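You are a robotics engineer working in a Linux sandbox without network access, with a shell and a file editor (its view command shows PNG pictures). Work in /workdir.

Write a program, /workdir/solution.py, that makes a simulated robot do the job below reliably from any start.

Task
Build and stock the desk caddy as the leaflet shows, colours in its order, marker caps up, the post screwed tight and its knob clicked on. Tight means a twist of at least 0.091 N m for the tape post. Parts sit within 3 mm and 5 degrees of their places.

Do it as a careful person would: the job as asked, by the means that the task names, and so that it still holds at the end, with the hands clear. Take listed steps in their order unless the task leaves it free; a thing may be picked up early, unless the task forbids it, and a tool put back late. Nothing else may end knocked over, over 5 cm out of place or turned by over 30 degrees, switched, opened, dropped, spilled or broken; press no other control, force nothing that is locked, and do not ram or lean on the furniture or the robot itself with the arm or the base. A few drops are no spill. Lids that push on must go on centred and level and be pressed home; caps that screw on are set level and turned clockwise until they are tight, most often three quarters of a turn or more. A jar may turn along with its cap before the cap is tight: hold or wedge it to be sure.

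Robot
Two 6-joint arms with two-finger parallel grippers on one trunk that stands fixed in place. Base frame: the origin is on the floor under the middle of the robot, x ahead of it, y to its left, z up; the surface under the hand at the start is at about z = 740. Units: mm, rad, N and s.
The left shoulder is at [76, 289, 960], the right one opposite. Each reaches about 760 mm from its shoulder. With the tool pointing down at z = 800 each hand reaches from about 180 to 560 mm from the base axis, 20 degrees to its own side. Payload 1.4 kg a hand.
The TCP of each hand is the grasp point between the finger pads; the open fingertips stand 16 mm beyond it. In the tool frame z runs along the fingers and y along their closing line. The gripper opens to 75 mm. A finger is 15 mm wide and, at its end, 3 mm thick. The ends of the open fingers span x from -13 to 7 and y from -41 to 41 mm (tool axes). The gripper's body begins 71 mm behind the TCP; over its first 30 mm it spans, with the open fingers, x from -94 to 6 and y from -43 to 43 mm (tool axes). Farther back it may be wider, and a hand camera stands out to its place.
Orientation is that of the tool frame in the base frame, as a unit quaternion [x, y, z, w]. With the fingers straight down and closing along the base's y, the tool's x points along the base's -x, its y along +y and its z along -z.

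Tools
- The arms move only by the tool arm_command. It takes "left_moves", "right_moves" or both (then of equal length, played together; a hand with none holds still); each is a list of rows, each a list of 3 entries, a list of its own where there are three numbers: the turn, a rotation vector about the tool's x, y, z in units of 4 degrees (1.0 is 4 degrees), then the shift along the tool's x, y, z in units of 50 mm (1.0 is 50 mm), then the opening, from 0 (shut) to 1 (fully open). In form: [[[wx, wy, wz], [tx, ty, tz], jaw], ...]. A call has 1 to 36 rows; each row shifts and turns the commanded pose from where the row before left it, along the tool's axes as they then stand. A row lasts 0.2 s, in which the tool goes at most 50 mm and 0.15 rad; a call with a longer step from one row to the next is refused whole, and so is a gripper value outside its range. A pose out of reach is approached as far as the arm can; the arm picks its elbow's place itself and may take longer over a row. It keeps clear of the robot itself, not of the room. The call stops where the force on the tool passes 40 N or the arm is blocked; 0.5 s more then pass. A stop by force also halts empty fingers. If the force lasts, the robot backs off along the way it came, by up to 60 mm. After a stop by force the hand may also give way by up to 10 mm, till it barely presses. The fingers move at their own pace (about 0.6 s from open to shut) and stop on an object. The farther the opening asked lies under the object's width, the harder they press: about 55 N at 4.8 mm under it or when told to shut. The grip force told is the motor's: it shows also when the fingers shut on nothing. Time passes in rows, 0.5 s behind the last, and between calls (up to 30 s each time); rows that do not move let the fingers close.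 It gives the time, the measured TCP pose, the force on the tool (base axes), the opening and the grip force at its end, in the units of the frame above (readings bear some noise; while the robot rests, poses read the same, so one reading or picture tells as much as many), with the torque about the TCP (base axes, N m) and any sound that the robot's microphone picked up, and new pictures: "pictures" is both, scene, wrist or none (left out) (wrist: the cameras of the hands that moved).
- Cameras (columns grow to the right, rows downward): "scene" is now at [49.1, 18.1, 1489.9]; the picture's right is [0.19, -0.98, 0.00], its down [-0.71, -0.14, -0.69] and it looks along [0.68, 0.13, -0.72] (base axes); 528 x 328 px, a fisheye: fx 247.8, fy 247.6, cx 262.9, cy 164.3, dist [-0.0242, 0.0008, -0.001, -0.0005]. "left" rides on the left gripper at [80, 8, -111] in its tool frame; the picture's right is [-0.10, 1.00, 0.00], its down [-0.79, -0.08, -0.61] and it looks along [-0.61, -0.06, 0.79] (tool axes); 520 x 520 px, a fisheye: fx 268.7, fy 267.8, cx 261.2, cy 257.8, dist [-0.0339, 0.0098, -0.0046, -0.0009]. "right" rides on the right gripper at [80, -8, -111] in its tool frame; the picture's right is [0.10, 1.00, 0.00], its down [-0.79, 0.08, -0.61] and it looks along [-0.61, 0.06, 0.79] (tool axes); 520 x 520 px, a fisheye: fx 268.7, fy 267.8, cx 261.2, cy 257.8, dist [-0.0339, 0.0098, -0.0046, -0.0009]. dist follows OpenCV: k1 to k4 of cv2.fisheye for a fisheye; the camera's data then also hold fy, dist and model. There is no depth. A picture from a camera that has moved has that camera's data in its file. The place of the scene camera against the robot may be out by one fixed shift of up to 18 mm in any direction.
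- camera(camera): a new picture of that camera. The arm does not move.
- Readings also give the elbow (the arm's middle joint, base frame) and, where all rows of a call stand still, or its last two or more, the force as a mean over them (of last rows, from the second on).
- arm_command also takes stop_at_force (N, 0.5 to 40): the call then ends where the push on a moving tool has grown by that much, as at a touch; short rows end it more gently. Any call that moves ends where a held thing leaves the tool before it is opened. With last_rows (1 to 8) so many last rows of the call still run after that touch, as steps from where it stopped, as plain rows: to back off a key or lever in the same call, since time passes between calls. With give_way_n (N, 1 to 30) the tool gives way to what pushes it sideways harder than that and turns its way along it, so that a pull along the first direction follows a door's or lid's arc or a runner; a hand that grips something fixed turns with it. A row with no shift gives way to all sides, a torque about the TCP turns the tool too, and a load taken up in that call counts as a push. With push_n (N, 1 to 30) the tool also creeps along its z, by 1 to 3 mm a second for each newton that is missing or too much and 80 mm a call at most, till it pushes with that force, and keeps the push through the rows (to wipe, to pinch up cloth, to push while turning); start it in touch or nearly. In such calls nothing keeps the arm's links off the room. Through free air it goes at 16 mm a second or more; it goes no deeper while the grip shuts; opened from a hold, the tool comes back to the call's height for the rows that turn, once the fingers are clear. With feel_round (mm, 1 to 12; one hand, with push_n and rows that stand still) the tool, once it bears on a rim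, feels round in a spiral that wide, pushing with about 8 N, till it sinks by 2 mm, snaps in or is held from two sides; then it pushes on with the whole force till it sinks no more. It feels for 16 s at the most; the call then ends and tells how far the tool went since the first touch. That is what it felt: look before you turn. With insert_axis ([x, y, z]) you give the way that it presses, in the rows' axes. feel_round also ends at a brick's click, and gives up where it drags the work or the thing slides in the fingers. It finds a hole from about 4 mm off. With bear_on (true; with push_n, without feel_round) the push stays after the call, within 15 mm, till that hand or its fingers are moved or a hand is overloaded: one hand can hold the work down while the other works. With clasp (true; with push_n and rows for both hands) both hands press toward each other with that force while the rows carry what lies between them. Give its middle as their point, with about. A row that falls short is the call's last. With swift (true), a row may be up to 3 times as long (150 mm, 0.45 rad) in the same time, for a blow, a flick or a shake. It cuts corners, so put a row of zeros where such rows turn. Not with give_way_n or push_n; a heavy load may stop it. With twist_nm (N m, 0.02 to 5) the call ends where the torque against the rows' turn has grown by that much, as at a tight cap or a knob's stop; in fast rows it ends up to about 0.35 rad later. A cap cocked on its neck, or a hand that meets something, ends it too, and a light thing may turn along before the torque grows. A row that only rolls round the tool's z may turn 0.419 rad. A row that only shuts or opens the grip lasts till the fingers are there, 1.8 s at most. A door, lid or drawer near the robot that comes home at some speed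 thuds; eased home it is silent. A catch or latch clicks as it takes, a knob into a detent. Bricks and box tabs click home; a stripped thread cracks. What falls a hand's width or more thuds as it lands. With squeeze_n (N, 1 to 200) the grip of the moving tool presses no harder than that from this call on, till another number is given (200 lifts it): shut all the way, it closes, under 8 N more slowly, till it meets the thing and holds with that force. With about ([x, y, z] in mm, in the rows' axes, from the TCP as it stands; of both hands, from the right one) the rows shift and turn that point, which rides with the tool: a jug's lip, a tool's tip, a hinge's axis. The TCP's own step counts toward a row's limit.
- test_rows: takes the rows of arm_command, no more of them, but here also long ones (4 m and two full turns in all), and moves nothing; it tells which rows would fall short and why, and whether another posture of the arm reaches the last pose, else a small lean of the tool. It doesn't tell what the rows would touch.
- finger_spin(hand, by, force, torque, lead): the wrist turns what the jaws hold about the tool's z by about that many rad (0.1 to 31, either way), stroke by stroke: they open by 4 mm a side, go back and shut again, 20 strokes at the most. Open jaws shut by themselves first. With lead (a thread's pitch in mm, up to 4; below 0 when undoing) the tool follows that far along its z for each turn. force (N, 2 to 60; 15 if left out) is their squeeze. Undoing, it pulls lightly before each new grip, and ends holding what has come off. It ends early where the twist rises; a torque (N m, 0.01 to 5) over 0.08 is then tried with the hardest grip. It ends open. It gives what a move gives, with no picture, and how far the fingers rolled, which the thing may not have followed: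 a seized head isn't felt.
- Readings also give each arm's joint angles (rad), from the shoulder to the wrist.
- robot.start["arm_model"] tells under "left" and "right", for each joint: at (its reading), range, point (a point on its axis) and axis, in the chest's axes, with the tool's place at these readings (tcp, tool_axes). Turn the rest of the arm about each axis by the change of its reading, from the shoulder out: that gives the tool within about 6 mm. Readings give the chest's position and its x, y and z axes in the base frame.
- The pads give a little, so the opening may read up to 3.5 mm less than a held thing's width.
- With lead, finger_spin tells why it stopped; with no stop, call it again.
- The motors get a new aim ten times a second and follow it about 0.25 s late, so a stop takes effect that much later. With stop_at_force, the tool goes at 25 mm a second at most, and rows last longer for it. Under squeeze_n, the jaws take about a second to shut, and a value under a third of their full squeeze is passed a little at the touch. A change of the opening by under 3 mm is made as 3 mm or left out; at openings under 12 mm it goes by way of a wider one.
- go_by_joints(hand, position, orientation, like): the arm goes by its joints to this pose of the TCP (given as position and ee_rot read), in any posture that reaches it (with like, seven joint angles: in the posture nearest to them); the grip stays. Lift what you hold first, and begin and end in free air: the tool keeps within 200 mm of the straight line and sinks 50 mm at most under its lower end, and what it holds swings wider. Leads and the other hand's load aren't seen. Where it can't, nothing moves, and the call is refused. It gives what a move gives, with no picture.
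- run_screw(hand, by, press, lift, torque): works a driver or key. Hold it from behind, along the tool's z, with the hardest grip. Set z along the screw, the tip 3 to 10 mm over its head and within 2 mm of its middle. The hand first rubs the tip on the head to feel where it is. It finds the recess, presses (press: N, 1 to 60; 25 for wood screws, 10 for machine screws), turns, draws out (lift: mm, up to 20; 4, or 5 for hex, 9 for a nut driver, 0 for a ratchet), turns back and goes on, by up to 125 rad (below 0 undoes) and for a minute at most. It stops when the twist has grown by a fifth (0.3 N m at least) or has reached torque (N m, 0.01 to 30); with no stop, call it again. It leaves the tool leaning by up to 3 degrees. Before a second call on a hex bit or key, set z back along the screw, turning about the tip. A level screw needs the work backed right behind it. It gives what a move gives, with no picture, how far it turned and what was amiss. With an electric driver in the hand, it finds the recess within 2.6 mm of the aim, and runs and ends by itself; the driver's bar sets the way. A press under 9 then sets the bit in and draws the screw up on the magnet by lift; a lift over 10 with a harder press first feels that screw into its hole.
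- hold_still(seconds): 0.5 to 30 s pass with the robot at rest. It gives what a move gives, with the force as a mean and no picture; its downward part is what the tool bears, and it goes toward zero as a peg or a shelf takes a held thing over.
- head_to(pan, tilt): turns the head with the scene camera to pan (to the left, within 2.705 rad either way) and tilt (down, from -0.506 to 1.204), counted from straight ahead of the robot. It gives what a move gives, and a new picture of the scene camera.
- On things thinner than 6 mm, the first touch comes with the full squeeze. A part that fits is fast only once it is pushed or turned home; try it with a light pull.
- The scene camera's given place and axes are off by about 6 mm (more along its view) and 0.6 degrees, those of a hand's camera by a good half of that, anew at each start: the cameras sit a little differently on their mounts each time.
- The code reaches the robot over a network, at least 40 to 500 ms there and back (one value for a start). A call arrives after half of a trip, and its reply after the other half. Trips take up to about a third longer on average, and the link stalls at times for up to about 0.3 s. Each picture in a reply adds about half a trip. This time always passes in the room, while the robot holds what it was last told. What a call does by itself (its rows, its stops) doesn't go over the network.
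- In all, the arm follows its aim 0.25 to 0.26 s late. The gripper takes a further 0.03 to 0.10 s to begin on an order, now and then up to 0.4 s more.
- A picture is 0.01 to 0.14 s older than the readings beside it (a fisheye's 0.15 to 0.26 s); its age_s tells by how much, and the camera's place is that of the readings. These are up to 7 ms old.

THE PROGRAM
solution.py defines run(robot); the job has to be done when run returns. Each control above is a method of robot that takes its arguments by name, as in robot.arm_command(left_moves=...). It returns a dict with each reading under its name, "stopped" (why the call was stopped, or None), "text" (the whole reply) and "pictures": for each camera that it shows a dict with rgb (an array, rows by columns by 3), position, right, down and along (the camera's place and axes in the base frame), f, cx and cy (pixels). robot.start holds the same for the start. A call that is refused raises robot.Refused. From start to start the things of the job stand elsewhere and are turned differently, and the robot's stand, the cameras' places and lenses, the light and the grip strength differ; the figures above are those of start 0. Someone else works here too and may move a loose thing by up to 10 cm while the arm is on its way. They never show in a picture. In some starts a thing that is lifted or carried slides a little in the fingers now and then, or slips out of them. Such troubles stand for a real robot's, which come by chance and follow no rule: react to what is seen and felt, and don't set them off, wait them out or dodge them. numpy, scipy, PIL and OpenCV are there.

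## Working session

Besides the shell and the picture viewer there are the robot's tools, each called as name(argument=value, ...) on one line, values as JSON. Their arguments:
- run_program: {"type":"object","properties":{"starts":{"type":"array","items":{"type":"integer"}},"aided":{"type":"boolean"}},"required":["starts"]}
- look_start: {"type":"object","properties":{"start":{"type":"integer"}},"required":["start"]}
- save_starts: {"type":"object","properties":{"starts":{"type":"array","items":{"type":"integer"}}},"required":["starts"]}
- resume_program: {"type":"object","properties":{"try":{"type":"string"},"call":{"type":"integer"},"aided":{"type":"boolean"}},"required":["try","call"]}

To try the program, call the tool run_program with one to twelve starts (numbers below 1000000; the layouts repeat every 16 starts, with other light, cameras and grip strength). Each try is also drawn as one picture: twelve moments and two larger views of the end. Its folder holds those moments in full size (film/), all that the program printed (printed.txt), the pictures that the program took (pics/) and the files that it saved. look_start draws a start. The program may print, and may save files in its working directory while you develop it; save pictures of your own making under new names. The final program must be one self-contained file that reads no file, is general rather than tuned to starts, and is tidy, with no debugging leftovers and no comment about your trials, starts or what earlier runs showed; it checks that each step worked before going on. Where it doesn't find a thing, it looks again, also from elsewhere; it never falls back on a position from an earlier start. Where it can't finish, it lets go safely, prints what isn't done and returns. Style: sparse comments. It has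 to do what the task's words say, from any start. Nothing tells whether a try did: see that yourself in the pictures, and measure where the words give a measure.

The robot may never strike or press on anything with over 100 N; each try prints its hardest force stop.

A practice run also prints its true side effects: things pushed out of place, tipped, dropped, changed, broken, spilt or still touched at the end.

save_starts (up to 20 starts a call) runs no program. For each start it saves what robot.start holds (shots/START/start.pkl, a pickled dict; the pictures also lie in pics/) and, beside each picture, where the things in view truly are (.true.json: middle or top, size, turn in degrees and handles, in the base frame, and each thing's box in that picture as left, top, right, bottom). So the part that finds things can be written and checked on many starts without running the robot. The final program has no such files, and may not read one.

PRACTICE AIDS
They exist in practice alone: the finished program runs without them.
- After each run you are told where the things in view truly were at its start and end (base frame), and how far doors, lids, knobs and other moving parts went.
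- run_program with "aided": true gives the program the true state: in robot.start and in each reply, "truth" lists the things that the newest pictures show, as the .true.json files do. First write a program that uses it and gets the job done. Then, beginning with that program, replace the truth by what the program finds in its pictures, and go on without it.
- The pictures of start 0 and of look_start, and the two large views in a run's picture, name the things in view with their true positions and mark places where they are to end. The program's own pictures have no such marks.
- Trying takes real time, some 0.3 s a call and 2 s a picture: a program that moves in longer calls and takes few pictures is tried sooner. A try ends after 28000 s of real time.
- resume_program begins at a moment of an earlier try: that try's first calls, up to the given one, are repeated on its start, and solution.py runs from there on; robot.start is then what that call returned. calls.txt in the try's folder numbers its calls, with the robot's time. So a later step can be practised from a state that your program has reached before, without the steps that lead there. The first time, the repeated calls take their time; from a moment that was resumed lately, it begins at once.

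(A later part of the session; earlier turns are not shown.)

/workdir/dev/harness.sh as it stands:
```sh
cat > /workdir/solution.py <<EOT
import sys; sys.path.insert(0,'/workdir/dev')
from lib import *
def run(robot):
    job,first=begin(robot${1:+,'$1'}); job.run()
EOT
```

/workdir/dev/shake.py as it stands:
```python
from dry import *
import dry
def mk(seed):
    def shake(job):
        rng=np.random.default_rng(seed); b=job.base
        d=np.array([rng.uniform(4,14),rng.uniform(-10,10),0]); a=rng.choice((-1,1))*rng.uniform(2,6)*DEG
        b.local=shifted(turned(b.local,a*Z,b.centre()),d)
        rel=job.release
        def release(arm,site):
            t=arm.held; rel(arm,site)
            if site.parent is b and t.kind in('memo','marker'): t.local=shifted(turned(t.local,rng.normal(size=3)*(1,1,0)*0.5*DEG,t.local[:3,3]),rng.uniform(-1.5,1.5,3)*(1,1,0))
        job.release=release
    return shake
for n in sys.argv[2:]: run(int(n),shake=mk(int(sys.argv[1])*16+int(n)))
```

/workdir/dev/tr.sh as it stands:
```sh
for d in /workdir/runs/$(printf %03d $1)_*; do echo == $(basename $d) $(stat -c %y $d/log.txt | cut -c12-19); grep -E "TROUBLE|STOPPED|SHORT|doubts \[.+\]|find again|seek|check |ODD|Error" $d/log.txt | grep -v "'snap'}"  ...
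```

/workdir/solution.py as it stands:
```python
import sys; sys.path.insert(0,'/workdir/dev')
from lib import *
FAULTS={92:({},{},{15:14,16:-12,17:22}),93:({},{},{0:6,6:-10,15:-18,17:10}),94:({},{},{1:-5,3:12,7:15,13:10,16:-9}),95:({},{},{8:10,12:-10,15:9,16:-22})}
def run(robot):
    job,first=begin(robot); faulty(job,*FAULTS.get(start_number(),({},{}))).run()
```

```bash
cd /workdir/dev; cat dry.py | head -70; export OMP_NUM_THREADS=1; (timeout 560 python shake.py 5 3 7 11 0 1 2 4 5 > ../tmp/o1 2>&1 & timeout 560 python shake.py 6 3 6 8 9 10 12 13 14 15 > ../tmp/o2 2>&1; wait); cat ../tmp/o1 ../tmp/o2 | cut -c1-420
```

```text
from lib import *
import lib,traceback
lib.record=lambda *a:None
class Mock:
    class Refused(Exception): pass
    def __init__(s,start):
        s.start=start; s.T={n:read_pose(start,n) for n in('left','right')}; s.w={'left':75.,'right':75.}; s.grip=10; s.rows=0; s.calls=0; s.hits=[]
    def reply(s):
        r={'stopped':None,'heard':'snap'}; s.calls+=1
        for n in s.T:
            r[n+'_position']=s.T[n][:3,3]; r[n+'_ee_rot']=Rotation.from_matrix(s.T[n][:3,:3]).as_quat(); r[n+'_gripper_width']=s.w[n]
            r[n+'_force']=r[n+'_wrist_torque']=(0,0,0.6); r[n+'_grip_force']=0
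        return r
    def go_by_joints(s,hand,position,orientation):
        s.T[hand]=frame(position,Rotation.from_quat(orientation).as_matrix()); return s.reply()
    def arm_command(s,**k):
        for n in s.T:
            for w,t,j in k.get(n+'_moves',[]):
                s.T[n]=s.T[n]@frame(np.array(t)*50,rot(np.array(w)*4*DEG,1.0)); s.w[n]=j*75 if j else s.grip; s.rows+=1
        return s.reply()
class Dry(Job):
    def look(s,arm=None): pass
    def sight(s,*a,**k): pass
    def check_seat(s,*a): pass
    def watch_load(s,*a): pass
    def shut_on(s,arm,thing,grasp): s.robot.grip=grasp.width-1; super().shut_on(arm,thing,grasp)
    def follow(s,arm,qs,free=True,newtons=0):
        e=ease(arm,arm.true_pose(np.array(qs)))[0].min()
        if e<-0.16: note('UNREACH',e,traceback.extract_stack()[-3].name); s.warn.append('U%.2f'%e)
        return super().follow(arm,qs,free,0)
def load(n,jitter=None):
    start=survey_log(16+n)[-1][2]; job=Dry(Mock(start)); job.warn=[]; w=job.world
    for a in job.arms:
        a.band=np.zeros(6); a.learn=lambda:None; a.errors[PLAY]=0
    L=pickle.load(open(f'../tmp/lay{n}.pkl','rb')); todo=list(w.things)
    for k,c,kn,p,l in L:
        t=next(t for t in todo if t.kind==k); todo.remove(t); t.colour=c if k in('roll','memo','marker') else t.colour; t.local=l; t.known=kn
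    job.mind_wall(); job.screwed=5.0; return job
ORDER=dict(roll=("purple","orange","black","white"),memo=("yellow","pink"),marker=("red","blue","green"))
lib.checkpoint=lambda *a:None
def run(n,verbose=False,shake=None):
    job=load(n); out=[]; t0=time.time(); LOG['f']=sys.stdout if verbose else None
    if shake: shake(job)
    plan=job.plan
    def logged(*a,**k):
        p=plan(*a,**k); out.append('%s%s%.1f/%d%s'%(p.thing.kind[:2],p.arm.name[0].upper(),p.score,np.degrees(np.arccos(-p.grasp.tool[2,2])),'*'*bool(p.stopover)+'H'*bool(p.takes))); return p
    job.plan=logged
    for arm in job.arms: job.step_aside(arm)
    job.steps=job.list_steps(ORDER)
    for i,step in enumerate(job.steps):
        try:
            job.take_step(i)
        except Trouble as e:
            out.append('!!%s!!'%str(e).replace('no hand can bring the','NO').replace("can't be had the right way",'LOOP')); t=next(t for t in job.things(step.kind,step.colour) if t not in job.placed.values())
            for a in job.arms:
                a.held=None; a.command=job.robot.T[a.name]=tool_pose(a.side,*ASIDE); a.read(job.robot.reply())
            t.put(job.base,step.site.local,np.zeros(6)); job.placed[i]=t
    try: job.check_caddy(); job.stand_clear()
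    except Trouble as e: out.append('!!end %s'%e)
    print(n,'%.0fs'%(time.time()-t0),*[o for i,o in enumerate(out) if ('a' in sys.argv or o[0] in '!a' or '*' in o or float(o[3:].split('/')[0])<1.05) and '-3' not in o],*job.warn,flush=True)
if __name__=='__main__':
    os.chdir('/workdir/dev')
    for n in sys.argv[1:]:
        if n.isdigit(): run(int(n),'v' in sys.argv)
3 20s loR0.6/50 plL1.9/0* plR0.7/45 meL0.7/40 maR0.8/50
7 27s loL0.9/50 crL2.6/10* plL-0.4/19* plR0.8/19 poR1.2/119*
11 15s loR1.0/50 plL2.1/0* plR1.0/45 meL1.0/29
0 26s poR1.4/100* roR0.9/10
1 19s poR1.9/119*
2 25s poR2.4/80*
4 30s poR2.5/80* roR1.2/45*
5 11s
3 23s loR0.5/50 plL1.8/0* plR0.6/45 meL0.7/40 maR0.5/50
6 12s roR1.0/45
8 45s poR1.5/100*
9 12s maR0.7/50
10 27s poR2.2/90*
12 13s maR0.9/50
13 23s poR3.0/50*
14 14s
15 17s
```

```bash
cd /workdir; bash dev/harness.sh; cat solution.py
```

```text
import sys; sys.path.insert(0,'/workdir/dev')
from lib import *
def run(robot):
    job,first=begin(robot); job.run()
```

run_program(starts=[147,163,179,151,139,155,128,129,130,132,125,127])

```text
start 147: the program ran to its end; ended at 1735 s after 848 calls; force stops 0; side effects: none; picture: runs/043_start147/film.png
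truly, at the start (base frame, mm): caddy base middle [529.0, 76.0, 753.0], turned -104.0 degrees; long caddy wall middle [336.0, 41.0, 772.0], turned -72.0 degrees; long caddy wall middle [376.0, 54.0, 772.0], turned -72.0 degrees; caddy cross wall middle [494.0, 394.0, 777.0], turned 7.0 degrees; caddy cross wall middle [498.0, 357.0, 777.0], turned 7.0 degrees; caddy cross wall middle [503.0, 319.0, 777.0], turned 7.0 degrees; caddy cross wall middle [507.0, 281.0, 777.0], turned 7.0 degrees; marker plate middle [375.0, 381.0, 748.0], turned -77.0 degrees; red felt marker middle [558.0, -209.0, 805.0], turned -93.0 degrees; blue felt marker middle [563.0, -117.0, 805.0], turned -93.0 degrees; green felt marker middle [561.0, -163.0, 805.0], turned -93.0 degrees; yellow memo block middle [542.0, 464.0, 779.0], turned 6.0 degrees; pink memo block middle [390.0, 278.0, 779.0], turned -154.0 degrees; purple tape roll middle [476.0, -136.0, 747.0], turned 105.0 degrees; orange tape roll middle [379.0, -117.0, 747.0], turned 34.0 degrees; black tape roll middle [544.0, -336.0, 747.0], turned -42.0 degrees
truly, at the end (base frame, mm): caddy base middle [529.0, 83.0, 753.0], turned -105.0 degrees; long caddy wall middle [515.0, 125.0, 775.0], turned -105.0 degrees; long caddy wall middle [563.0, 112.0, 775.0], turned -105.0 degrees; caddy cross wall middle [518.0, 40.0, 787.0], turned -15.0 degrees; caddy cross wall middle [545.0, 142.0, 787.0], turned -15.0 degrees; caddy cross wall middle [553.0, 170.0, 787.0], turned -15.0 degrees; caddy cross wall middle [560.0, 198.0, 787.0], turned -15.0 degrees; marker plate middle [532.0, 92.0, 806.0], turned -105.0 degrees; red felt marker middle [541.0, 122.0, 816.0], turned -105.0 degrees; blue felt marker middle [532.0, 91.0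, 816.0], turned -120.0 degrees; green felt marker middle [524.0, 61.0, 815.0], turned -121.0 degrees; yellow memo block middle [555.0, 183.0, 793.0], turned -105.0 degrees; pink memo block middle [547.0, 155.0, 793.0], turned -105.0 degrees; purple tape roll middle [502.0, -20.0, 761.0], turned 133.0 degrees; orange tape roll middle [502.0, -19.0, 776.0], turned 50.0 degrees; black tape roll middle [502.0, -19.0, 791.0], turned -13.0 degrees
The caddy is built and stocked.

start 163: the program ran to its end; ended at 1892 s after 866 calls; force stops 0; side effects: none; picture: runs/043_start163/film.png
truly, at the start (base frame, mm): caddy base middle [529.0, 76.0, 753.0], turned -104.0 degrees; long caddy wall middle [336.0, 41.0, 772.0], turned -72.0 degrees; long caddy wall middle [376.0, 54.0, 772.0], turned -72.0 degrees; caddy cross wall middle [494.0, 394.0, 777.0], turned 7.0 degrees; caddy cross wall middle [498.0, 357.0, 777.0], turned 7.0 degrees; caddy cross wall middle [503.0, 319.0, 777.0], turned 7.0 degrees; caddy cross wall middle [507.0, 281.0, 777.0], turned 7.0 degrees; marker plate middle [375.0, 381.0, 748.0], turned -77.0 degrees; red felt marker middle [558.0, -209.0, 805.0], turned -93.0 degrees; blue felt marker middle [563.0, -117.0, 805.0], turned -93.0 degrees; green felt marker middle [561.0, -163.0, 805.0], turned -93.0 degrees; yellow memo block middle [542.0, 464.0, 779.0], turned 6.0 degrees; pink memo block middle [390.0, 278.0, 779.0], turned -154.0 degrees; purple tape roll middle [476.0, -136.0, 747.0], turned 105.0 degrees; orange tape roll middle [379.0, -117.0, 747.0], turned 34.0 degrees; black tape roll middle [544.0, -336.0, 747.0], turned -42.0 degrees
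truly, at the end (base frame, mm): caddy base middle [543.0, 81.0, 753.0], turned -105.0 degrees; long caddy wall middle [529.0, 124.0, 775.0], turned -105.0 degrees; long caddy wall middle [577.0, 111.0, 776.0], turned -105.0 degrees; caddy cross wall middle [531.0, 39.0, 787.0], turned -15.0 degrees; caddy cross wall middle [559.0, 140.0, 787.0], turned -15.0 degrees; caddy cross wall middle [567.0, 168.0, 787.0], turned -15.0 degrees; caddy cross wall middle [574.0, 196.0, 787.0], turned -15.0 degrees; marker plate middle [547.0, 90.0, 806.0], turned -105.0 degrees; red felt marker middle [554.0, 121.0, 816.0], turned -106.0 degrees; blue felt marker middle [546.0, 90.0, 815.0], turned -106.0 degrees; green felt marker middle [539.0, 59.0, 815.0], turned 0.0 degrees; yellow memo block middle [569.0, 181.0, 793.0], turned -105.0 degrees; pink memo block middle [562.0, 155.0, 793.0], turned -105.0 degrees; purple tape roll middle [514.0, -21.0, 761.0], turned 88.0 degrees; orange tape roll middle [515.0, -21.0, 776.0], turned 16.0 degrees; black tape roll middle [515.0, -21.0, 791.0], turned -60.0 degrees
The caddy is built and stocked.

start 179: the program ran to its end; ended at 1609 s after 827 calls; force stops 0; side effects: none; picture: runs/043_start179/film.png
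truly, at the start (base frame, mm): caddy base middle [529.0, 76.0, 753.0], turned -104.0 degrees; long caddy wall middle [336.0, 41.0, 772.0], turned -72.0 degrees; long caddy wall middle [376.0, 54.0, 772.0], turned -72.0 degrees; caddy cross wall middle [494.0, 394.0, 777.0], turned 7.0 degrees; caddy cross wall middle [498.0, 357.0, 777.0], turned 7.0 degrees; caddy cross wall middle [503.0, 319.0, 777.0], turned 7.0 degrees; caddy cross wall middle [507.0, 281.0, 777.0], turned 7.0 degrees; marker plate middle [375.0, 381.0, 748.0], turned -77.0 degrees; red felt marker middle [558.0, -209.0, 805.0], turned -93.0 degrees; blue felt marker middle [563.0, -117.0, 805.0], turned -93.0 degrees; green felt marker middle [561.0, -163.0, 805.0], turned -93.0 degrees; yellow memo block middle [542.0, 464.0, 779.0], turned 6.0 degrees; pink memo block middle [390.0, 278.0, 779.0], turned -154.0 degrees; purple tape roll middle [476.0, -136.0, 747.0], turned 105.0 degrees; orange tape roll middle [379.0, -117.0, 747.0], turned 34.0 degrees; black tape roll middle [544.0, -336.0, 747.0], turned -42.0 degrees
truly, at the end (base frame, mm): caddy base middle [533.0, 81.0, 753.0], turned -103.0 degrees; long caddy wall middle [516.0, 123.0, 775.0], turned -103.0 degrees; long caddy wall middle [565.0, 112.0, 776.0], turned -103.0 degrees; caddy cross wall middle [522.0, 38.0, 787.0], turned -13.0 degrees; caddy cross wall middle [546.0, 141.0, 787.0], turned -12.0 degrees; caddy cross wall middle [553.0, 169.0, 787.0], turned -13.0 degrees; caddy cross wall middle [559.0, 197.0, 787.0], turned -13.0 degrees; marker plate middle [535.0, 90.0, 806.0], turned -102.0 degrees; red felt marker middle [542.0, 121.0, 816.0], turned -101.0 degrees; blue felt marker middle [535.0, 90.0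, 816.0], turned -102.0 degrees; green felt marker middle [529.0, 59.0, 815.0], turned -133.0 degrees; yellow memo block middle [554.0, 184.0, 793.0], turned -103.0 degrees; pink memo block middle [548.0, 156.0, 793.0], turned -103.0 degrees; purple tape roll middle [509.0, -23.0, 761.0], turned 137.0 degrees; orange tape roll middle [509.0, -22.0, 776.0], turned 63.0 degrees; black tape roll middle [509.0, -22.0, 791.0], turned -8.0 degrees
The caddy is built and stocked.

start 151: the program ran to its end; ended at 1587 s after 855 calls; force stops 0; side effects: none; picture: runs/043_start151/film.png
truly, at the start (base frame, mm): caddy base middle [544.0, -81.0, 753.0], turned -87.0 degrees; long caddy wall middle [367.0, 44.0, 772.0], turned -98.0 degrees; long caddy wall middle [409.0, 38.0, 772.0], turned -98.0 degrees; caddy cross wall middle [549.0, 266.0, 777.0], turned -3.0 degrees; caddy cross wall middle [547.0, 228.0, 777.0], turned -3.0 degrees; caddy cross wall middle [545.0, 190.0, 777.0], turned -3.0 degrees; caddy cross wall middle [544.0, 152.0, 777.0], turned -3.0 degrees; marker plate middle [647.0, 325.0, 748.0], turned 90.0 degrees; red felt marker middle [551.0, -367.0, 805.0], turned -78.0 degrees; blue felt marker middle [532.0, -277.0, 805.0], turned -78.0 degrees; green felt marker middle [542.0, -322.0, 805.0], turned -78.0 degrees; yellow memo block middle [455.0, 193.0, 779.0], turned 136.0 degrees; pink memo block middle [305.0, 233.0, 779.0], turned -168.0 degrees; purple tape roll middle [313.0, -372.0, 747.0], turned 59.0 degrees; orange tape roll middle [426.0, -177.0, 747.0], turned -135.0 degrees; black tape roll middle [355.0, -293.0, 747.0], turned 63.0 degrees
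truly, at the end (base frame, mm): caddy base middle [545.0, -76.0, 753.0], turned -87.0 degrees; long caddy wall middle [518.0, -40.0, 775.0], turned -87.0 degrees; long caddy wall middle [569.0, -37.0, 776.0], turned -87.0 degrees; caddy cross wall middle [548.0, -120.0, 787.0], turned -177.0 degrees; caddy cross wall middle [542.0, -15.0, 787.0], turned 3.0 degrees; caddy cross wall middle [540.0, 14.0, 787.0], turned 3.0 degrees; caddy cross wall middle [538.0, 42.0, 787.0], turned 3.0 degrees; marker plate middle [547.0, -67.0, 806.0], turned 93.0 degrees; red felt marker middle [544.0, -35.0, 816.0], turned 33.0 degrees; blue felt marker middle [546.0, -67.0, 815.0], turned -11.0 degrees; green felt marker middle [548.0, -99.0, 815.0], turned -11.0 degrees; yellow memo block middle [537.0, 29.0, 793.0], turned 93.0 degrees; pink memo block middle [539.0, -1.0, 793.0], turned 93.0 degrees; purple tape roll middle [551.0, -182.0, 761.0], turned -16.0 degrees; orange tape roll middle [551.0, -183.0, 776.0], turned -177.0 degrees; black tape roll middle [552.0, -183.0, 791.0], turned 68.0 degrees
The caddy is built and stocked.

start 139: the program ran to its end; ended at 1716 s after 823 calls; force stops 0; side effects: none; picture: runs/043_start139/film.png
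truly, at the start (base frame, mm): caddy base middle [534.0, -22.0, 753.0], turned -93.0 degrees; long caddy wall middle [359.0, 13.0, 772.0], turned -100.0 degrees; long caddy wall middle [400.0, 5.0, 772.0], turned -100.0 degrees; caddy cross wall middle [581.0, 320.0, 777.0], turned -9.0 degrees; caddy cross wall middle [575.0, 283.0, 777.0], turned -9.0 degrees; caddy cross wall middle [569.0, 245.0, 777.0], turned -9.0 degrees; caddy cross wall middle [563.0, 207.0, 777.0], turned -9.0 degrees; marker plate middle [413.0, 336.0, 748.0], turned -29.0 degrees; red felt marker middle [544.0, -382.0, 805.0], turned -88.0 degrees; blue felt marker middle [541.0, -290.0, 805.0], turned -88.0 degrees; green felt marker middle [543.0, -336.0, 805.0], turned -88.0 degrees; yellow memo block middle [361.0, 223.0, 779.0], turned 83.0 degrees; pink memo block middle [301.0, 333.0, 779.0], turned 121.0 degrees; purple tape roll middle [462.0, -374.0, 747.0], turned -65.0 degrees; orange tape roll middle [315.0, -313.0, 747.0], turned 59.0 degrees; black tape roll middle [320.0, -436.0, 747.0], turned 131.0 degrees
truly, at the end (base frame, mm): caddy base middle [532.0, -20.0, 753.0], turned -95.0 degrees; long caddy wall middle [560.0, 15.0, 775.0], turned -95.0 degrees; long caddy wall middle [510.0, 19.0, 775.0], turned -95.0 degrees; caddy cross wall middle [528.0, -65.0, 787.0], turned -5.0 degrees; caddy cross wall middle [537.0, 41.0, 787.0], turned -5.0 degrees; caddy cross wall middle [539.0, 70.0, 787.0], turned -5.0 degrees; caddy cross wall middle [542.0, 98.0, 787.0], turned -5.0 degrees; marker plate middle [533.0, -13.0, 806.0], turned -95.0 degrees; red felt marker middle [536.0, 20.0, 815.0], turned 11.0 degrees; blue felt marker middle [534.0, -12.0, 816.0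], turned -19.0 degrees; green felt marker middle [531.0, -44.0, 816.0], turned -19.0 degrees; yellow memo block middle [539.0, 84.0, 793.0], turned 85.0 degrees; pink memo block middle [537.0, 56.0, 793.0], turned 85.0 degrees; purple tape roll middle [524.0, -126.0, 761.0], turned -59.0 degrees; orange tape roll middle [524.0, -125.0, 776.0], turned -22.0 degrees; black tape roll middle [523.0, -126.0, 791.0], turned 51.0 degrees
The caddy is built and stocked.

start 155: the program ran to its end; ended at 1622 s after 787 calls; force stops 0; side effects: none; picture: runs/043_start155/film.png
truly, at the start (base frame, mm): caddy base middle [534.0, -22.0, 753.0], turned -93.0 degrees; long caddy wall middle [359.0, 13.0, 772.0], turned -100.0 degrees; long caddy wall middle [400.0, 5.0, 772.0], turned -100.0 degrees; caddy cross wall middle [581.0, 320.0, 777.0], turned -9.0 degrees; caddy cross wall middle [575.0, 283.0, 777.0], turned -9.0 degrees; caddy cross wall middle [569.0, 245.0, 777.0], turned -9.0 degrees; caddy cross wall middle [563.0, 207.0, 777.0], turned -9.0 degrees; marker plate middle [413.0, 336.0, 748.0], turned -29.0 degrees; red felt marker middle [544.0, -382.0, 805.0], turned -88.0 degrees; blue felt marker middle [541.0, -290.0, 805.0], turned -88.0 degrees; green felt marker middle [543.0, -336.0, 805.0], turned -88.0 degrees; yellow memo block middle [361.0, 223.0, 779.0], turned 83.0 degrees; pink memo block middle [301.0, 333.0, 779.0], turned 121.0 degrees; purple tape roll middle [462.0, -374.0, 747.0], turned -65.0 degrees; orange tape roll middle [315.0, -313.0, 747.0], turned 59.0 degrees; black tape roll middle [320.0, -436.0, 747.0], turned 131.0 degrees
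truly, at the end (base frame, mm): caddy base middle [530.0, -19.0, 753.0], turned -96.0 degrees; long caddy wall middle [558.0, 16.0, 775.0], turned -96.0 degrees; long caddy wall middle [508.0, 21.0, 776.0], turned -96.0 degrees; caddy cross wall middle [541.0, 99.0, 787.0], turned -6.0 degrees; caddy cross wall middle [538.0, 70.0, 787.0], turned -5.0 degrees; caddy cross wall middle [535.0, 42.0, 787.0], turned -6.0 degrees; caddy cross wall middle [525.0, -63.0, 787.0], turned -6.0 degrees; marker plate middle [530.0, -11.0, 806.0], turned -97.0 degrees; red felt marker middle [534.0, 21.0, 816.0], turned 39.0 degrees; blue felt marker middle [530.0, -11.0, 816.0], turned -20.0 degrees; green felt marker middle [526.0, -43.0, 815.0], turned -20.0 degrees; yellow memo block middle [538.0, 85.0, 793.0], turned 84.0 degrees; pink memo block middle [535.0, 56.0, 793.0], turned 84.0 degrees; purple tape roll middle [519.0, -126.0, 761.0], turned 124.0 degrees; orange tape roll middle [520.0, -125.0, 776.0], turned -21.0 degrees; black tape roll middle [519.0, -125.0, 791.0], turned 48.0 degrees
The caddy is built and stocked.

start 128: the program ran to its end; ended at 1471 s after 814 calls; force stops 0; side effects: none; picture: runs/043_start128/film.png
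truly, at the start (base frame, mm): caddy base middle [405.0, -30.0, 753.0], turned -88.0 degrees; long caddy wall middle [249.0, -31.0, 772.0], turned -103.0 degrees; long caddy wall middle [290.0, -40.0, 772.0], turned -103.0 degrees; caddy cross wall middle [461.0, 276.0, 777.0], turned -4.0 degrees; caddy cross wall middle [459.0, 238.0, 777.0], turned -4.0 degrees; caddy cross wall middle [456.0, 200.0, 777.0], turned -4.0 degrees; caddy cross wall middle [454.0, 162.0, 777.0], turned -4.0 degrees; marker plate middle [402.0, 345.0, 748.0], turned 175.0 degrees; red felt marker middle [480.0, -366.0, 805.0], turned -90.0 degrees; blue felt marker middle [480.0, -274.0, 805.0], turned -90.0 degrees; green felt marker middle [480.0, -320.0, 805.0], turned -90.0 degrees; yellow memo block middle [327.0, -243.0, 779.0], turned 116.0 degrees; pink memo block middle [298.0, 149.0, 779.0], turned -121.0 degrees; purple tape roll middle [396.0, -462.0, 747.0], turned 147.0 degrees; orange tape roll middle [396.0, -242.0, 747.0], turned -128.0 degrees; black tape roll middle [314.0, -467.0, 747.0], turned 156.0 degrees
truly, at the end (base frame, mm): caddy base middle [402.0, -31.0, 753.0], turned -88.0 degrees; long caddy wall middle [376.0, 6.0, 775.0], turned -88.0 degrees; long caddy wall middle [426.0, 8.0, 775.0], turned -88.0 degrees; caddy cross wall middle [404.0, -75.0, 787.0], turned 2.0 degrees; caddy cross wall middle [400.0, 30.0, 787.0], turned 2.0 degrees; caddy cross wall middle [399.0, 59.0, 787.0], turned 2.0 degrees; caddy cross wall middle [398.0, 88.0, 787.0], turned 2.0 degrees; marker plate middle [402.0, -22.0, 806.0], turned 92.0 degrees; red felt marker middle [401.0, 10.0, 815.0], turned 47.0 degrees; blue felt marker middle [402.0, -22.0, 815.0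], turned -13.0 degrees; green felt marker middle [403.0, -54.0, 815.0], turned -13.0 degrees; yellow memo block middle [398.0, 73.0, 793.0], turned -88.0 degrees; pink memo block middle [400.0, 45.0, 793.0], turned 92.0 degrees; purple tape roll middle [406.0, -137.0, 761.0], turned 104.0 degrees; orange tape roll middle [406.0, -137.0, 776.0], turned 156.0 degrees; black tape roll middle [406.0, -137.0, 791.0], turned 112.0 degrees
The caddy is built and stocked.

start 129: the program ran to its end; ended at 1594 s after 818 calls; force stops 0; side effects: none; picture: runs/043_start129/film.png
truly, at the start (base frame, mm): caddy base middle [481.0, 1.0, 753.0], turned -80.0 degrees; long caddy wall middle [297.0, -19.0, 772.0], turned -94.0 degrees; long caddy wall middle [339.0, -22.0, 772.0], turned -94.0 degrees; caddy cross wall middle [566.0, 337.0, 777.0], turned -3.0 degrees; caddy cross wall middle [564.0, 299.0, 777.0], turned -3.0 degrees; caddy cross wall middle [562.0, 261.0, 777.0], turned -3.0 degrees; caddy cross wall middle [560.0, 224.0, 777.0], turned -3.0 degrees; marker plate middle [412.0, 301.0, 748.0], turned -134.0 degrees; red felt marker middle [580.0, -332.0, 805.0], turned -83.0 degrees; blue felt marker middle [569.0, -241.0, 805.0], turned -83.0 degrees; green felt marker middle [574.0, -287.0, 805.0], turned -83.0 degrees; yellow memo block middle [359.0, 166.0, 779.0], turned 26.0 degrees; pink memo block middle [533.0, 424.0, 779.0], turned -16.0 degrees; purple tape roll middle [317.0, -311.0, 747.0], turned 131.0 degrees; orange tape roll middle [372.0, -419.0, 747.0], turned 98.0 degrees; black tape roll middle [410.0, -351.0, 747.0], turned -91.0 degrees
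truly, at the end (base frame, mm): caddy base middle [481.0, -2.0, 753.0], turned -84.0 degrees; long caddy wall middle [451.0, 33.0, 776.0], turned -84.0 degrees; long caddy wall middle [501.0, 38.0, 775.0], turned -84.0 degrees; caddy cross wall middle [468.0, 116.0, 787.0], turned 6.0 degrees; caddy cross wall middle [471.0, 88.0, 787.0], turned 6.0 degrees; caddy cross wall middle [474.0, 59.0, 787.0], turned 6.0 degrees; caddy cross wall middle [485.0, -46.0, 787.0], turned 6.0 degrees; marker plate middle [480.0, 7.0, 806.0], turned 97.0 degrees; red felt marker middle [476.0, 39.0, 815.0], turned -9.0 degrees; blue felt marker middle [479.0, 7.0, 815.0], turned -9.0 degrees; green felt marker middle [483.0, -24.0, 815.0], turned -23.0 degrees; yellow memo block middle [470.0, 102.0, 793.0], turned -84.0 degrees; pink memo block middle [471.0, 73.0, 793.0], turned -84.0 degrees; purple tape roll middle [491.0, -107.0, 761.0], turned -118.0 degrees; orange tape roll middle [491.0, -108.0, 776.0], turned 59.0 degrees; black tape roll middle [492.0, -108.0, 791.0], turned -130.0 degrees
The caddy is built and stocked.

start 130: the program ran to its end; ended at 1403 s after 792 calls; force stops 0; side effects: none; picture: runs/043_start130/film.png
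truly, at the start (base frame, mm): caddy base middle [425.0, -135.0, 753.0], turned -87.0 degrees; long caddy wall middle [258.0, -142.0, 772.0], turned -106.0 degrees; long caddy wall middle [299.0, -154.0, 772.0], turned -106.0 degrees; caddy cross wall middle [443.0, 231.0, 777.0], turned -2.0 degrees; caddy cross wall middle [441.0, 193.0, 777.0], turned -2.0 degrees; caddy cross wall middle [439.0, 155.0, 777.0], turned -2.0 degrees; caddy cross wall middle [438.0, 117.0, 777.0], turned -2.0 degrees; marker plate middle [264.0, 151.0, 748.0], turned 106.0 degrees; red felt marker middle [438.0, -428.0, 805.0], turned -93.0 degrees; blue felt marker middle [443.0, -336.0, 805.0], turned -93.0 degrees; green felt marker middle [440.0, -382.0, 805.0], turned -93.0 degrees; yellow memo block middle [268.0, 318.0, 779.0], turned 156.0 degrees; pink memo block middle [536.0, 304.0, 779.0], turned 8.0 degrees; purple tape roll middle [210.0, -386.0, 747.0], turned -43.0 degrees; orange tape roll middle [281.0, -314.0, 747.0], turned 179.0 degrees; black tape roll middle [300.0, -515.0, 747.0], turned -139.0 degrees
truly, at the end (base frame, mm): caddy base middle [422.0, -136.0, 753.0], turned -88.0 degrees; long caddy wall middle [396.0, -99.0, 775.0], turned -88.0 degrees; long caddy wall middle [446.0, -97.0, 775.0], turned -88.0 degrees; caddy cross wall middle [423.0, -180.0, 787.0], turned -179.0 degrees; caddy cross wall middle [420.0, -75.0, 787.0], turned 2.0 degrees; caddy cross wall middle [419.0, -46.0, 787.0], turned 2.0 degrees; caddy cross wall middle [418.0, -17.0, 787.0], turned 2.0 degrees; marker plate middle [422.0, -127.0, 806.0], turned 91.0 degrees; red felt marker middle [421.0, -95.0, 816.0], turned 77.0 degrees; blue felt marker middle [422.0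, -127.0, 815.0], turned -89.0 degrees; green felt marker middle [423.0, -159.0, 816.0], turned 92.0 degrees; yellow memo block middle [418.0, -32.0, 793.0], turned 92.0 degrees; pink memo block middle [418.0, -59.0, 793.0], turned -88.0 degrees; purple tape roll middle [426.0, -242.0, 761.0], turned -45.0 degrees; orange tape roll middle [425.0, -242.0, 776.0], turned -163.0 degrees; black tape roll middle [426.0, -243.0, 791.0], turned -137.0 degrees
The caddy is built and stocked.

start 132: the program ran to its end; ended at 1373 s after 775 calls; force stops 0; side effects: none; picture: runs/043_start132/film.png
truly, at the start (base frame, mm): caddy base middle [473.0, 23.0, 753.0], turned -76.0 degrees; long caddy wall middle [305.0, 50.0, 772.0], turned -84.0 degrees; long caddy wall middle [346.0, 55.0, 772.0], turned -84.0 degrees; caddy cross wall middle [499.0, 388.0, 777.0], turned 4.0 degrees; caddy cross wall middle [502.0, 350.0, 777.0], turned 4.0 degrees; caddy cross wall middle [505.0, 312.0, 777.0], turned 4.0 degrees; caddy cross wall middle [507.0, 275.0, 777.0], turned 4.0 degrees; marker plate middle [329.0, 331.0, 748.0], turned -155.0 degrees; red felt marker middle [499.0, -262.0, 805.0], turned -97.0 degrees; blue felt marker middle [511.0, -171.0, 805.0], turned -97.0 degrees; green felt marker middle [505.0, -216.0, 805.0], turned -97.0 degrees; yellow memo block middle [600.0, 333.0, 779.0], turned 58.0 degrees; pink memo block middle [323.0, 201.0, 779.0], turned 88.0 degrees; purple tape roll middle [724.0, -217.0, 747.0], turned 99.0 degrees; orange tape roll middle [375.0, -244.0, 747.0], turned -53.0 degrees; black tape roll middle [275.0, -138.0, 747.0], turned -121.0 degrees
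truly, at the end (base frame, mm): caddy base middle [469.0, 20.0, 753.0], turned -78.0 degrees; long caddy wall middle [437.0, 51.0, 775.0], turned -78.0 degrees; long caddy wall middle [486.0, 62.0, 775.0], turned -78.0 degrees; caddy cross wall middle [478.0, -24.0, 787.0], turned 12.0 degrees; caddy cross wall middle [456.0, 80.0, 787.0], turned 12.0 degrees; caddy cross wall middle [450.0, 108.0, 787.0], turned 12.0 degrees; caddy cross wall middle [444.0, 137.0, 787.0], turned 12.0 degrees; marker plate middle [468.0, 29.0, 806.0], turned 102.0 degrees; red felt marker middle [461.0, 59.0, 815.0], turned -153.0 degrees; blue felt marker middle [468.0, 29.0, 815.0], turned -123.0 degrees; green felt marker middle [474.0, -3.0, 815.0], turned -153.0 degrees; yellow memo block middle [445.0, 124.0, 793.0], turned -78.0 degrees; pink memo block middle [452.0, 93.0, 793.0], turned 102.0 degrees; purple tape roll middle [491.0, -84.0, 761.0], turned 110.0 degrees; orange tape roll middle [490.0, -84.0, 776.0], turned -27.0 degrees; black tape roll middle [490.0, -83.0, 791.0], turned -22.0 degrees
The caddy is built and stocked.

start 125: the program ran to its end; ended at 1927 s after 835 calls; force stops 0; side effects: none; picture: runs/043_start125/film.png
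truly, at the start (base frame, mm): caddy base middle [470.0, -36.0, 753.0], turned -95.0 degrees; long caddy wall middle [311.0, 0.0, 772.0], turned -105.0 degrees; long caddy wall middle [351.0, -11.0, 772.0], turned -105.0 degrees; caddy cross wall middle [506.0, 322.0, 777.0], turned -20.0 degrees; caddy cross wall middle [493.0, 286.0, 777.0], turned -20.0 degrees; caddy cross wall middle [480.0, 250.0, 777.0], turned -20.0 degrees; caddy cross wall middle [467.0, 215.0, 777.0], turned -20.0 degrees; marker plate middle [304.0, 196.0, 748.0], turned 120.0 degrees; red felt marker middle [500.0, -315.0, 805.0], turned -84.0 degrees; blue felt marker middle [491.0, -223.0, 805.0], turned -84.0 degrees; green felt marker middle [496.0, -269.0, 805.0], turned -84.0 degrees; yellow memo block middle [327.0, 391.0, 779.0], turned 177.0 degrees; pink memo block middle [471.0, 137.0, 779.0], turned 93.0 degrees; purple tape roll middle [435.0, -416.0, 747.0], turned 69.0 degrees; orange tape roll middle [346.0, -177.0, 747.0], turned 179.0 degrees; black tape roll middle [275.0, -279.0, 747.0], turned 70.0 degrees
truly, at the end (base frame, mm): caddy base middle [469.0, -36.0, 753.0], turned -96.0 degrees; long caddy wall middle [448.0, 4.0, 775.0], turned -96.0 degrees; long caddy wall middle [498.0, -1.0, 776.0], turned -96.0 degrees; caddy cross wall middle [482.0, 83.0, 787.0], turned -6.0 degrees; caddy cross wall middle [479.0, 54.0, 787.0], turned -6.0 degrees; caddy cross wall middle [476.0, 25.0, 787.0], turned -6.0 degrees; caddy cross wall middle [465.0, -79.0, 787.0], turned -6.0 degrees; marker plate middle [471.0, -27.0, 806.0], turned 84.0 degrees; red felt marker middle [475.0, 5.0, 815.0], turned 24.0 degrees; blue felt marker middle [471.0, -27.0, 815.0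], turned 24.0 degrees; green felt marker middle [468.0, -59.0, 815.0], turned 9.0 degrees; yellow memo block middle [479.0, 70.0, 793.0], turned -96.0 degrees; pink memo block middle [475.0, 39.0, 793.0], turned 84.0 degrees; purple tape roll middle [459.0, -141.0, 761.0], turned 76.0 degrees; orange tape roll middle [459.0, -141.0, 776.0], turned 116.0 degrees; black tape roll middle [459.0, -141.0, 791.0], turned 49.0 degrees
The caddy is built and stocked.

start 127: the program ran to its end; ended at 1823 s after 858 calls; force stops 0; side effects: none; picture: runs/043_start127/film.png
truly, at the start (base frame, mm): caddy base middle [424.0, 69.0, 753.0], turned -87.0 degrees; long caddy wall middle [244.0, 158.0, 772.0], turned -91.0 degrees; long caddy wall middle [286.0, 157.0, 772.0], turned -91.0 degrees; caddy cross wall middle [439.0, 368.0, 777.0], turned -9.0 degrees; caddy cross wall middle [433.0, 331.0, 777.0], turned -9.0 degrees; caddy cross wall middle [427.0, 293.0, 777.0], turned -9.0 degrees; caddy cross wall middle [421.0, 256.0, 777.0], turned -9.0 degrees; marker plate middle [307.0, 377.0, 748.0], turned 88.0 degrees; red felt marker middle [439.0, -235.0, 805.0], turned -86.0 degrees; blue felt marker middle [433.0, -143.0, 805.0], turned -86.0 degrees; green felt marker middle [436.0, -189.0, 805.0], turned -86.0 degrees; yellow memo block middle [217.0, 305.0, 779.0], turned 131.0 degrees; pink memo block middle [534.0, 298.0, 779.0], turned -103.0 degrees; purple tape roll middle [233.0, -322.0, 747.0], turned -95.0 degrees; orange tape roll middle [214.0, -194.0, 747.0], turned -89.0 degrees; black tape roll middle [361.0, -171.0, 747.0], turned 171.0 degrees
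truly, at the end (base frame, mm): caddy base middle [427.0, 63.0, 753.0], turned -91.0 degrees; long caddy wall middle [403.0, 101.0, 775.0], turned -91.0 degrees; caddy cross wall middle [430.0, 182.0, 787.0], turned -1.0 degrees; caddy cross wall middle [429.0, 153.0, 787.0], turned -1.0 degrees; caddy cross wall middle [428.0, 124.0, 787.0], turned -1.0 degrees; caddy cross wall middle [426.0, 19.0, 787.0], turned -1.0 degrees; marker plate middle [427.0, 71.0, 806.0], turned -92.0 degrees; red felt marker middle [429.0, 104.0, 815.0], turned -166.0 degrees; blue felt marker middle [427.0, 71.0, 815.0], turned -166.0 degrees; green felt marker middle [426.0, 39.0, 815.0], turned -151.0 degrees; yellow memo block middle [429.0, 168.0, 793.0], turned -91.0 degrees; pink memo block middle [428.0, 140.0, 793.0], turned 89.0 degrees; purple tape roll middle [424.0, -44.0, 761.0], turned -66.0 degrees; orange tape roll middle [425.0, -43.0, 776.0], turned 88.0 degrees; black tape roll middle [424.0, -44.0, 791.0], turned 66.0 degrees; white tape roll middle [425.0, -43.0, 806.0], turned -114.0 degrees
The caddy is built and stocked.
```

```bash
cd /workdir/dev; bash tr.sh 43 10 130; ls ../runs/043_start147 | grep -v ck_ | head -20; ls ../runs/043_start147/film | head -30
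```

```text
== 043_start125 02:21:33
[108] TROUBLE the long wall does not go in
[132] TROUBLE the long wall is not where it was
[149] find again long wall (0.2) (-0.1 1.0 0.0 459.8 -1.0 -0.1 -0.0 -0.2 -0.0 -0.0 1.0 747.1)
== 043_start127 02:18:25
[66] TROUBLE the long wall does not go in
[578] TROUBLE the right hand has met something
[618] TROUBLE the black roll is not where it was
[633] find again black roll (0.4) (-1.0 -0.0 0.0 323.6 0.0 -1.0 0.0 -109.1 0.0 0.0 1.0 740.0)
== 043_start128 02:14:45
[53] TROUBLE the long wall is not down in its groove
== 043_start129 02:17:19
[58] TROUBLE the long wall does not sit right
[555] TROUBLE the orange roll is not where it was
[570] find again orange roll (0.6) (1.0 0.0 0.0 330.7 0.0 1.0 0.0 -350.3 0.0 0.0 1.0 740.0)
== 043_start130 02:11:59
== 043_start132 02:14:46
== 043_start139 02:17:56
[297] TROUBLE the base is not where it was
[314] find again base (0.4) (-0.1 1.0 0.0 543.9 -1.0 -0.1 0.0 -23.2 0.0 0.0 1.0 740.0)
[533] TROUBLE the purple roll is not where it was
[548] find again purple roll (0.6) (-1.0 0.0 0.0 391.5 -0.0 -1.0 0.0 -325.6 0.0 0.0 1.0 740.0)
[644] TROUBLE the white roll does not sit right
== 043_start147 02:18:12
[56] TROUBLE the long wall is not down in its groove
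== 043_start151 02:15:17
[66] TROUBLE the long wall is not down in its groove
== 043_start155 02:17:00
== 043_start163 02:22:20
[65] TROUBLE the long wall is not down in its groove
[125] SHORT (-0.3 52.5 -116.2 57.4 -6.1 2.0)
[134] SHORT (0.8 -65.3 89.8 -51.3 -4.5 -2.9)
[160] TROUBLE the long wall is not down in its groove
== 043_start179 02:17:16
[59] TROUBLE the long wall is not down in its groove
calls.txt
film
film.png
learn.pkl
log.txt
ov
pics
printed.txt
solution.py
stiff.pkl
00_0s.png
01_60s.png
02_140s.png
03_230s.png
04_367s.png
05_536s.png
06_690s.png
07_875s.png
08_1079s.png
09_1294s.png
10_1492s.png
11_1735s.png
```

```bash
cd /workdir/runs; p(){ echo "== $1"; awk -v a=$2 -v b=$3 '{k=substr($1,2)+0; if (k>=a && k<=b) print}' 043_start$1/log.txt | grep -v "settle\|sight base" | cut -c1-150; }; p 163 44 182 | head -75
```

```text
== 163
[46]   approach <e0.93 c0.50 s0.48 n156> (3.2 -0.3 6.2 -0.4 -2.7 0.0) grip (3.9 -0.4 2.3 -0.1 2.1 0.2)
[48]   approach <e0.91 c0.50 s0.46 n151> (1.2 -0.3 -5.7 -0.5 -0.7 -0.2) grip (4.0 -0.3 2.8 -0.1 2.0 0.2)
[49]   ready (0.4 -1.1 -6.2 -0.3 -0.5 0.2)
[50]   touch -4.38 (0.9 -0.8 3.3)
[52]   entry 6.00 (-5.6 -1.6 6.7) (-8.1 -5.0 0.8)
[53]   entry 6.00 (-4.0 -2.4 5.4) (-7.6 -4.1 1.7)
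[54]   entry 6.00 (-2.6 -1.8 5.2) (-5.0 -2.9 1.2)
[55]   entry 6.00 (-3.2 -1.2 5.5) (-8.6 -4.2 2.4)
[56]   entry 6.00 (-4.4 -0.2 6.1) (-8.9 -4.8 1.4)
[57]   entry 6.00 (-2.6 -0.7 4.9) (-7.9 -2.9 0.9)
[58]   entry 6.00 (-2.8 0.6 5.7) (-2.8 -2.2 2.2)
[59]   entry 6.00 (-2.0 0.6 3.9) (-5.9 -2.2 1.0)
[60]   entry 6.00 (-1.4 0.6 4.7) (-11.1 -4.9 1.6)
[61]   entry 6.00 (-3.6 1.4 4.4) (-6.7 -2.9 1.7)
[62]   entry 6.00 (-0.8 0.1 3.3) (-3.9 -2.0 2.0)
[63]   entry 6.00 (-3.7 0.9 4.1) (-3.9 -2.1 1.5)
[64]   entry 6.00 (-2.6 2.2 2.5) (-8.3 -3.1 1.1)
[65]   level (-5.2 2.1 5.3 0.3 1.0 0.0) force (-2.9 -1.2 3.2)
[65] TROUBLE the long wall is not down in its groove
[72]   second look <e0.86 c0.24 s0.89 n394> (5.3 0.1 5.0 -0.0 -0.3 -0.0)
[77]   approach <e0.92 c0.50 s0.50 n161> (7.2 -1.3 11.5 -0.1 -0.5 -0.5) grip (4.4 -0.2 4.2 -0.1 1.7 0.1)
[79]   approach <e0.92 c0.50 s0.49 n164> (-0.7 4.3 1.7 0.4 0.2 -0.3) grip (4.4 -0.1 4.4 -0.1 1.7 0.1)
[80]   ready (1.4 0.3 -1.6 -0.2 -0.3 -0.1)
[81]   touch -5.47 (-1.1 -1.9 2.4)
[83]   entry 6.00 (-3.8 -2.6 4.6) (-7.1 -5.6 1.1)
[84]   entry 6.00 (-2.9 -2.3 5.1) (-2.8 -1.2 2.8)
[85]   entry 6.00 (-3.3 -2.3 3.3) (-1.3 -0.9 2.0)
[86]   entry 6.00 (-2.1 -1.8 3.9) (-2.2 -2.7 2.1)
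[87]   entry 6.00 (-3.7 -0.2 4.1) (-8.0 -4.5 1.0)
[88]   entry 6.00 (-1.8 -0.9 2.8) (-8.1 -4.3 0.5)
[89]   level (-5.5 0.9 3.7 0.2 1.3 0.3) force (1.6 1.5 3.0)
[89] TROUBLE the long wall is not down in its groove
[96]   second look <e0.85 c0.28 s0.89 n391> (5.3 0.0 3.4 -0.0 1.3 -0.0)
[96] plan long wall right 1.02 lean 52.98 (20.2 -0.2 55.3) (375.6 44.0 744.9) 
[101]   sight long rack <e0.98 c0.54 s0.54 n310>
[101]   approach <e0.94 c0.50 s0.48 n154> (0.0 1.5 12.2 0.3 0.3 -0.2) grip (4.2 -0.1 4.0 -0.1 2.7 0.1)
[103]   sight long rack <e0.91 c0.51 s0.56 n323>
[103]   approach <e0.95 c0.50 s0.48 n158> (0.2 0.6 -2.2 0.2 0.1 -0.0) grip (4.1 -0.1 4.1 -0.1 2.5 0.1)
[104]   ready (-0.2 0.1 -1.5 -0.0 0.1 0.2)
[105]   entry 11.30 (-0.3 0.0 2.0) (-1.8 -0.8 1.2)
[106]   stage -3.50 (0.8 -0.4 0.1) (-3.0 -1.7 3.7)
[106]   down (0.8 -0.4 0.1 -0.2 -0.4 -0.1) force (-3.0 -1.7 3.7)
[110]   sight long wall <e0.76 c0.29 s0.69 n237>
[110]   released (-0.8 -0.1 -0.7 -0.4 -0.2 -0.2)
[110] plan long wall right 0.38 lean 50.00 (-0.6 0.0 48.3) None 
[113]   sight long wall <e0.76 c0.24 s0.64 n263>
[115]   sight long wall <e0.64 c0.50 s0.64 n263>
[116]   at grasp (-1.0 -0.4 0.4 -0.1 0.1 -0.2)
[117]   width 4.10 grip 52.10
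[119]   held <e0.94 c0.50 s0.48 n178> width 4.10 (1.6 0.0 -0.6 -0.1 0.5 -0.1)
[122]   approach <e0.95 c0.50 s0.48 n179> (2.0 -1.6 13.5 0.3 0.5 0.1) grip (1.8 0.0 -0.5 -0.1 0.4 -0.0)
[124]   approach <e0.96 c0.50 s0.48 n177> (1.4 -1.5 -0.1 0.1 0.3 0.0) grip (1.7 0.0 -0.6 -0.1 0.3 -0.1)
[125] SHORT (-0.3 52.5 -116.2 57.4 -6.1 2.0)
[125]   ready (2.8 -1.0 -3.5 0.1 -0.4 -0.2)
[126]   touch -2.84 (-0.4 -0.2 1.2)
[128]   entry 6.00 (-7.2 3.9 6.7) (-0.7 0.4 0.9)
[129]   entry 6.00 (-1.7 0.6 -0.4) (4.9 3.4 1.9)
[130]   level (-1.4 -1.8 1.1 -0.6 -0.4 0.0) force (2.7 4.0 1.5)
[131]   seen (-0.4 0.3 -0.8 -0.6 -0.0 0.1) force (7.5 5.2 1.6)
[134] SHORT (0.8 -65.3 89.8 -51.3 -4.5 -2.9)
[135]   sight long wall <e0.74 c0.50 s0.64 n198>
[135]   released (-0.3 0.5 -0.7 -0.2 0.1 -0.0)
[135] === checkpoint 1
[136] plan long wall left 1.78 lean 0.00 (3.0 0.0 50.8) None 
[141]   sight long wall <e0.79 c0.58 s0.91 n270>
[143]   sight long wall <e0.85 c0.34 s0.85 n244>
[146]   at grasp (1.3 -1.5 0.8 0.4 0.1 -0.1)
[147]   width 4.10 grip 51.90
[149]   held <e0.58 c0.94 s0.63 n195> width 4.10 (0.1 0.3 2.1 0.3 -5.0 -0.1)
[152]   approach <e0.78 c0.93 s0.60 n173> (-2.4 -0.6 6.3 -0.4 -1.8 0.4) grip (-0.8 0.3 7.1 0.2 -6.3 -0.3)
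[154]   approach <e0.75 c0.92 s0.66 n221> (0.1 -0.2 1.6 0.3 0.3 0.0) grip (-0.9 0.2 7.8 0.0 -5.5 -0.2)
[155]   ready (-0.4 -0.2 1.7 0.1 0.2 -0.1)
[156]   touch 0.18 (4.0 -2.5 6.6)
[158]   entry 6.00 (-0.6 1.6 5.1) (-11.0 7.1 3.4)
```

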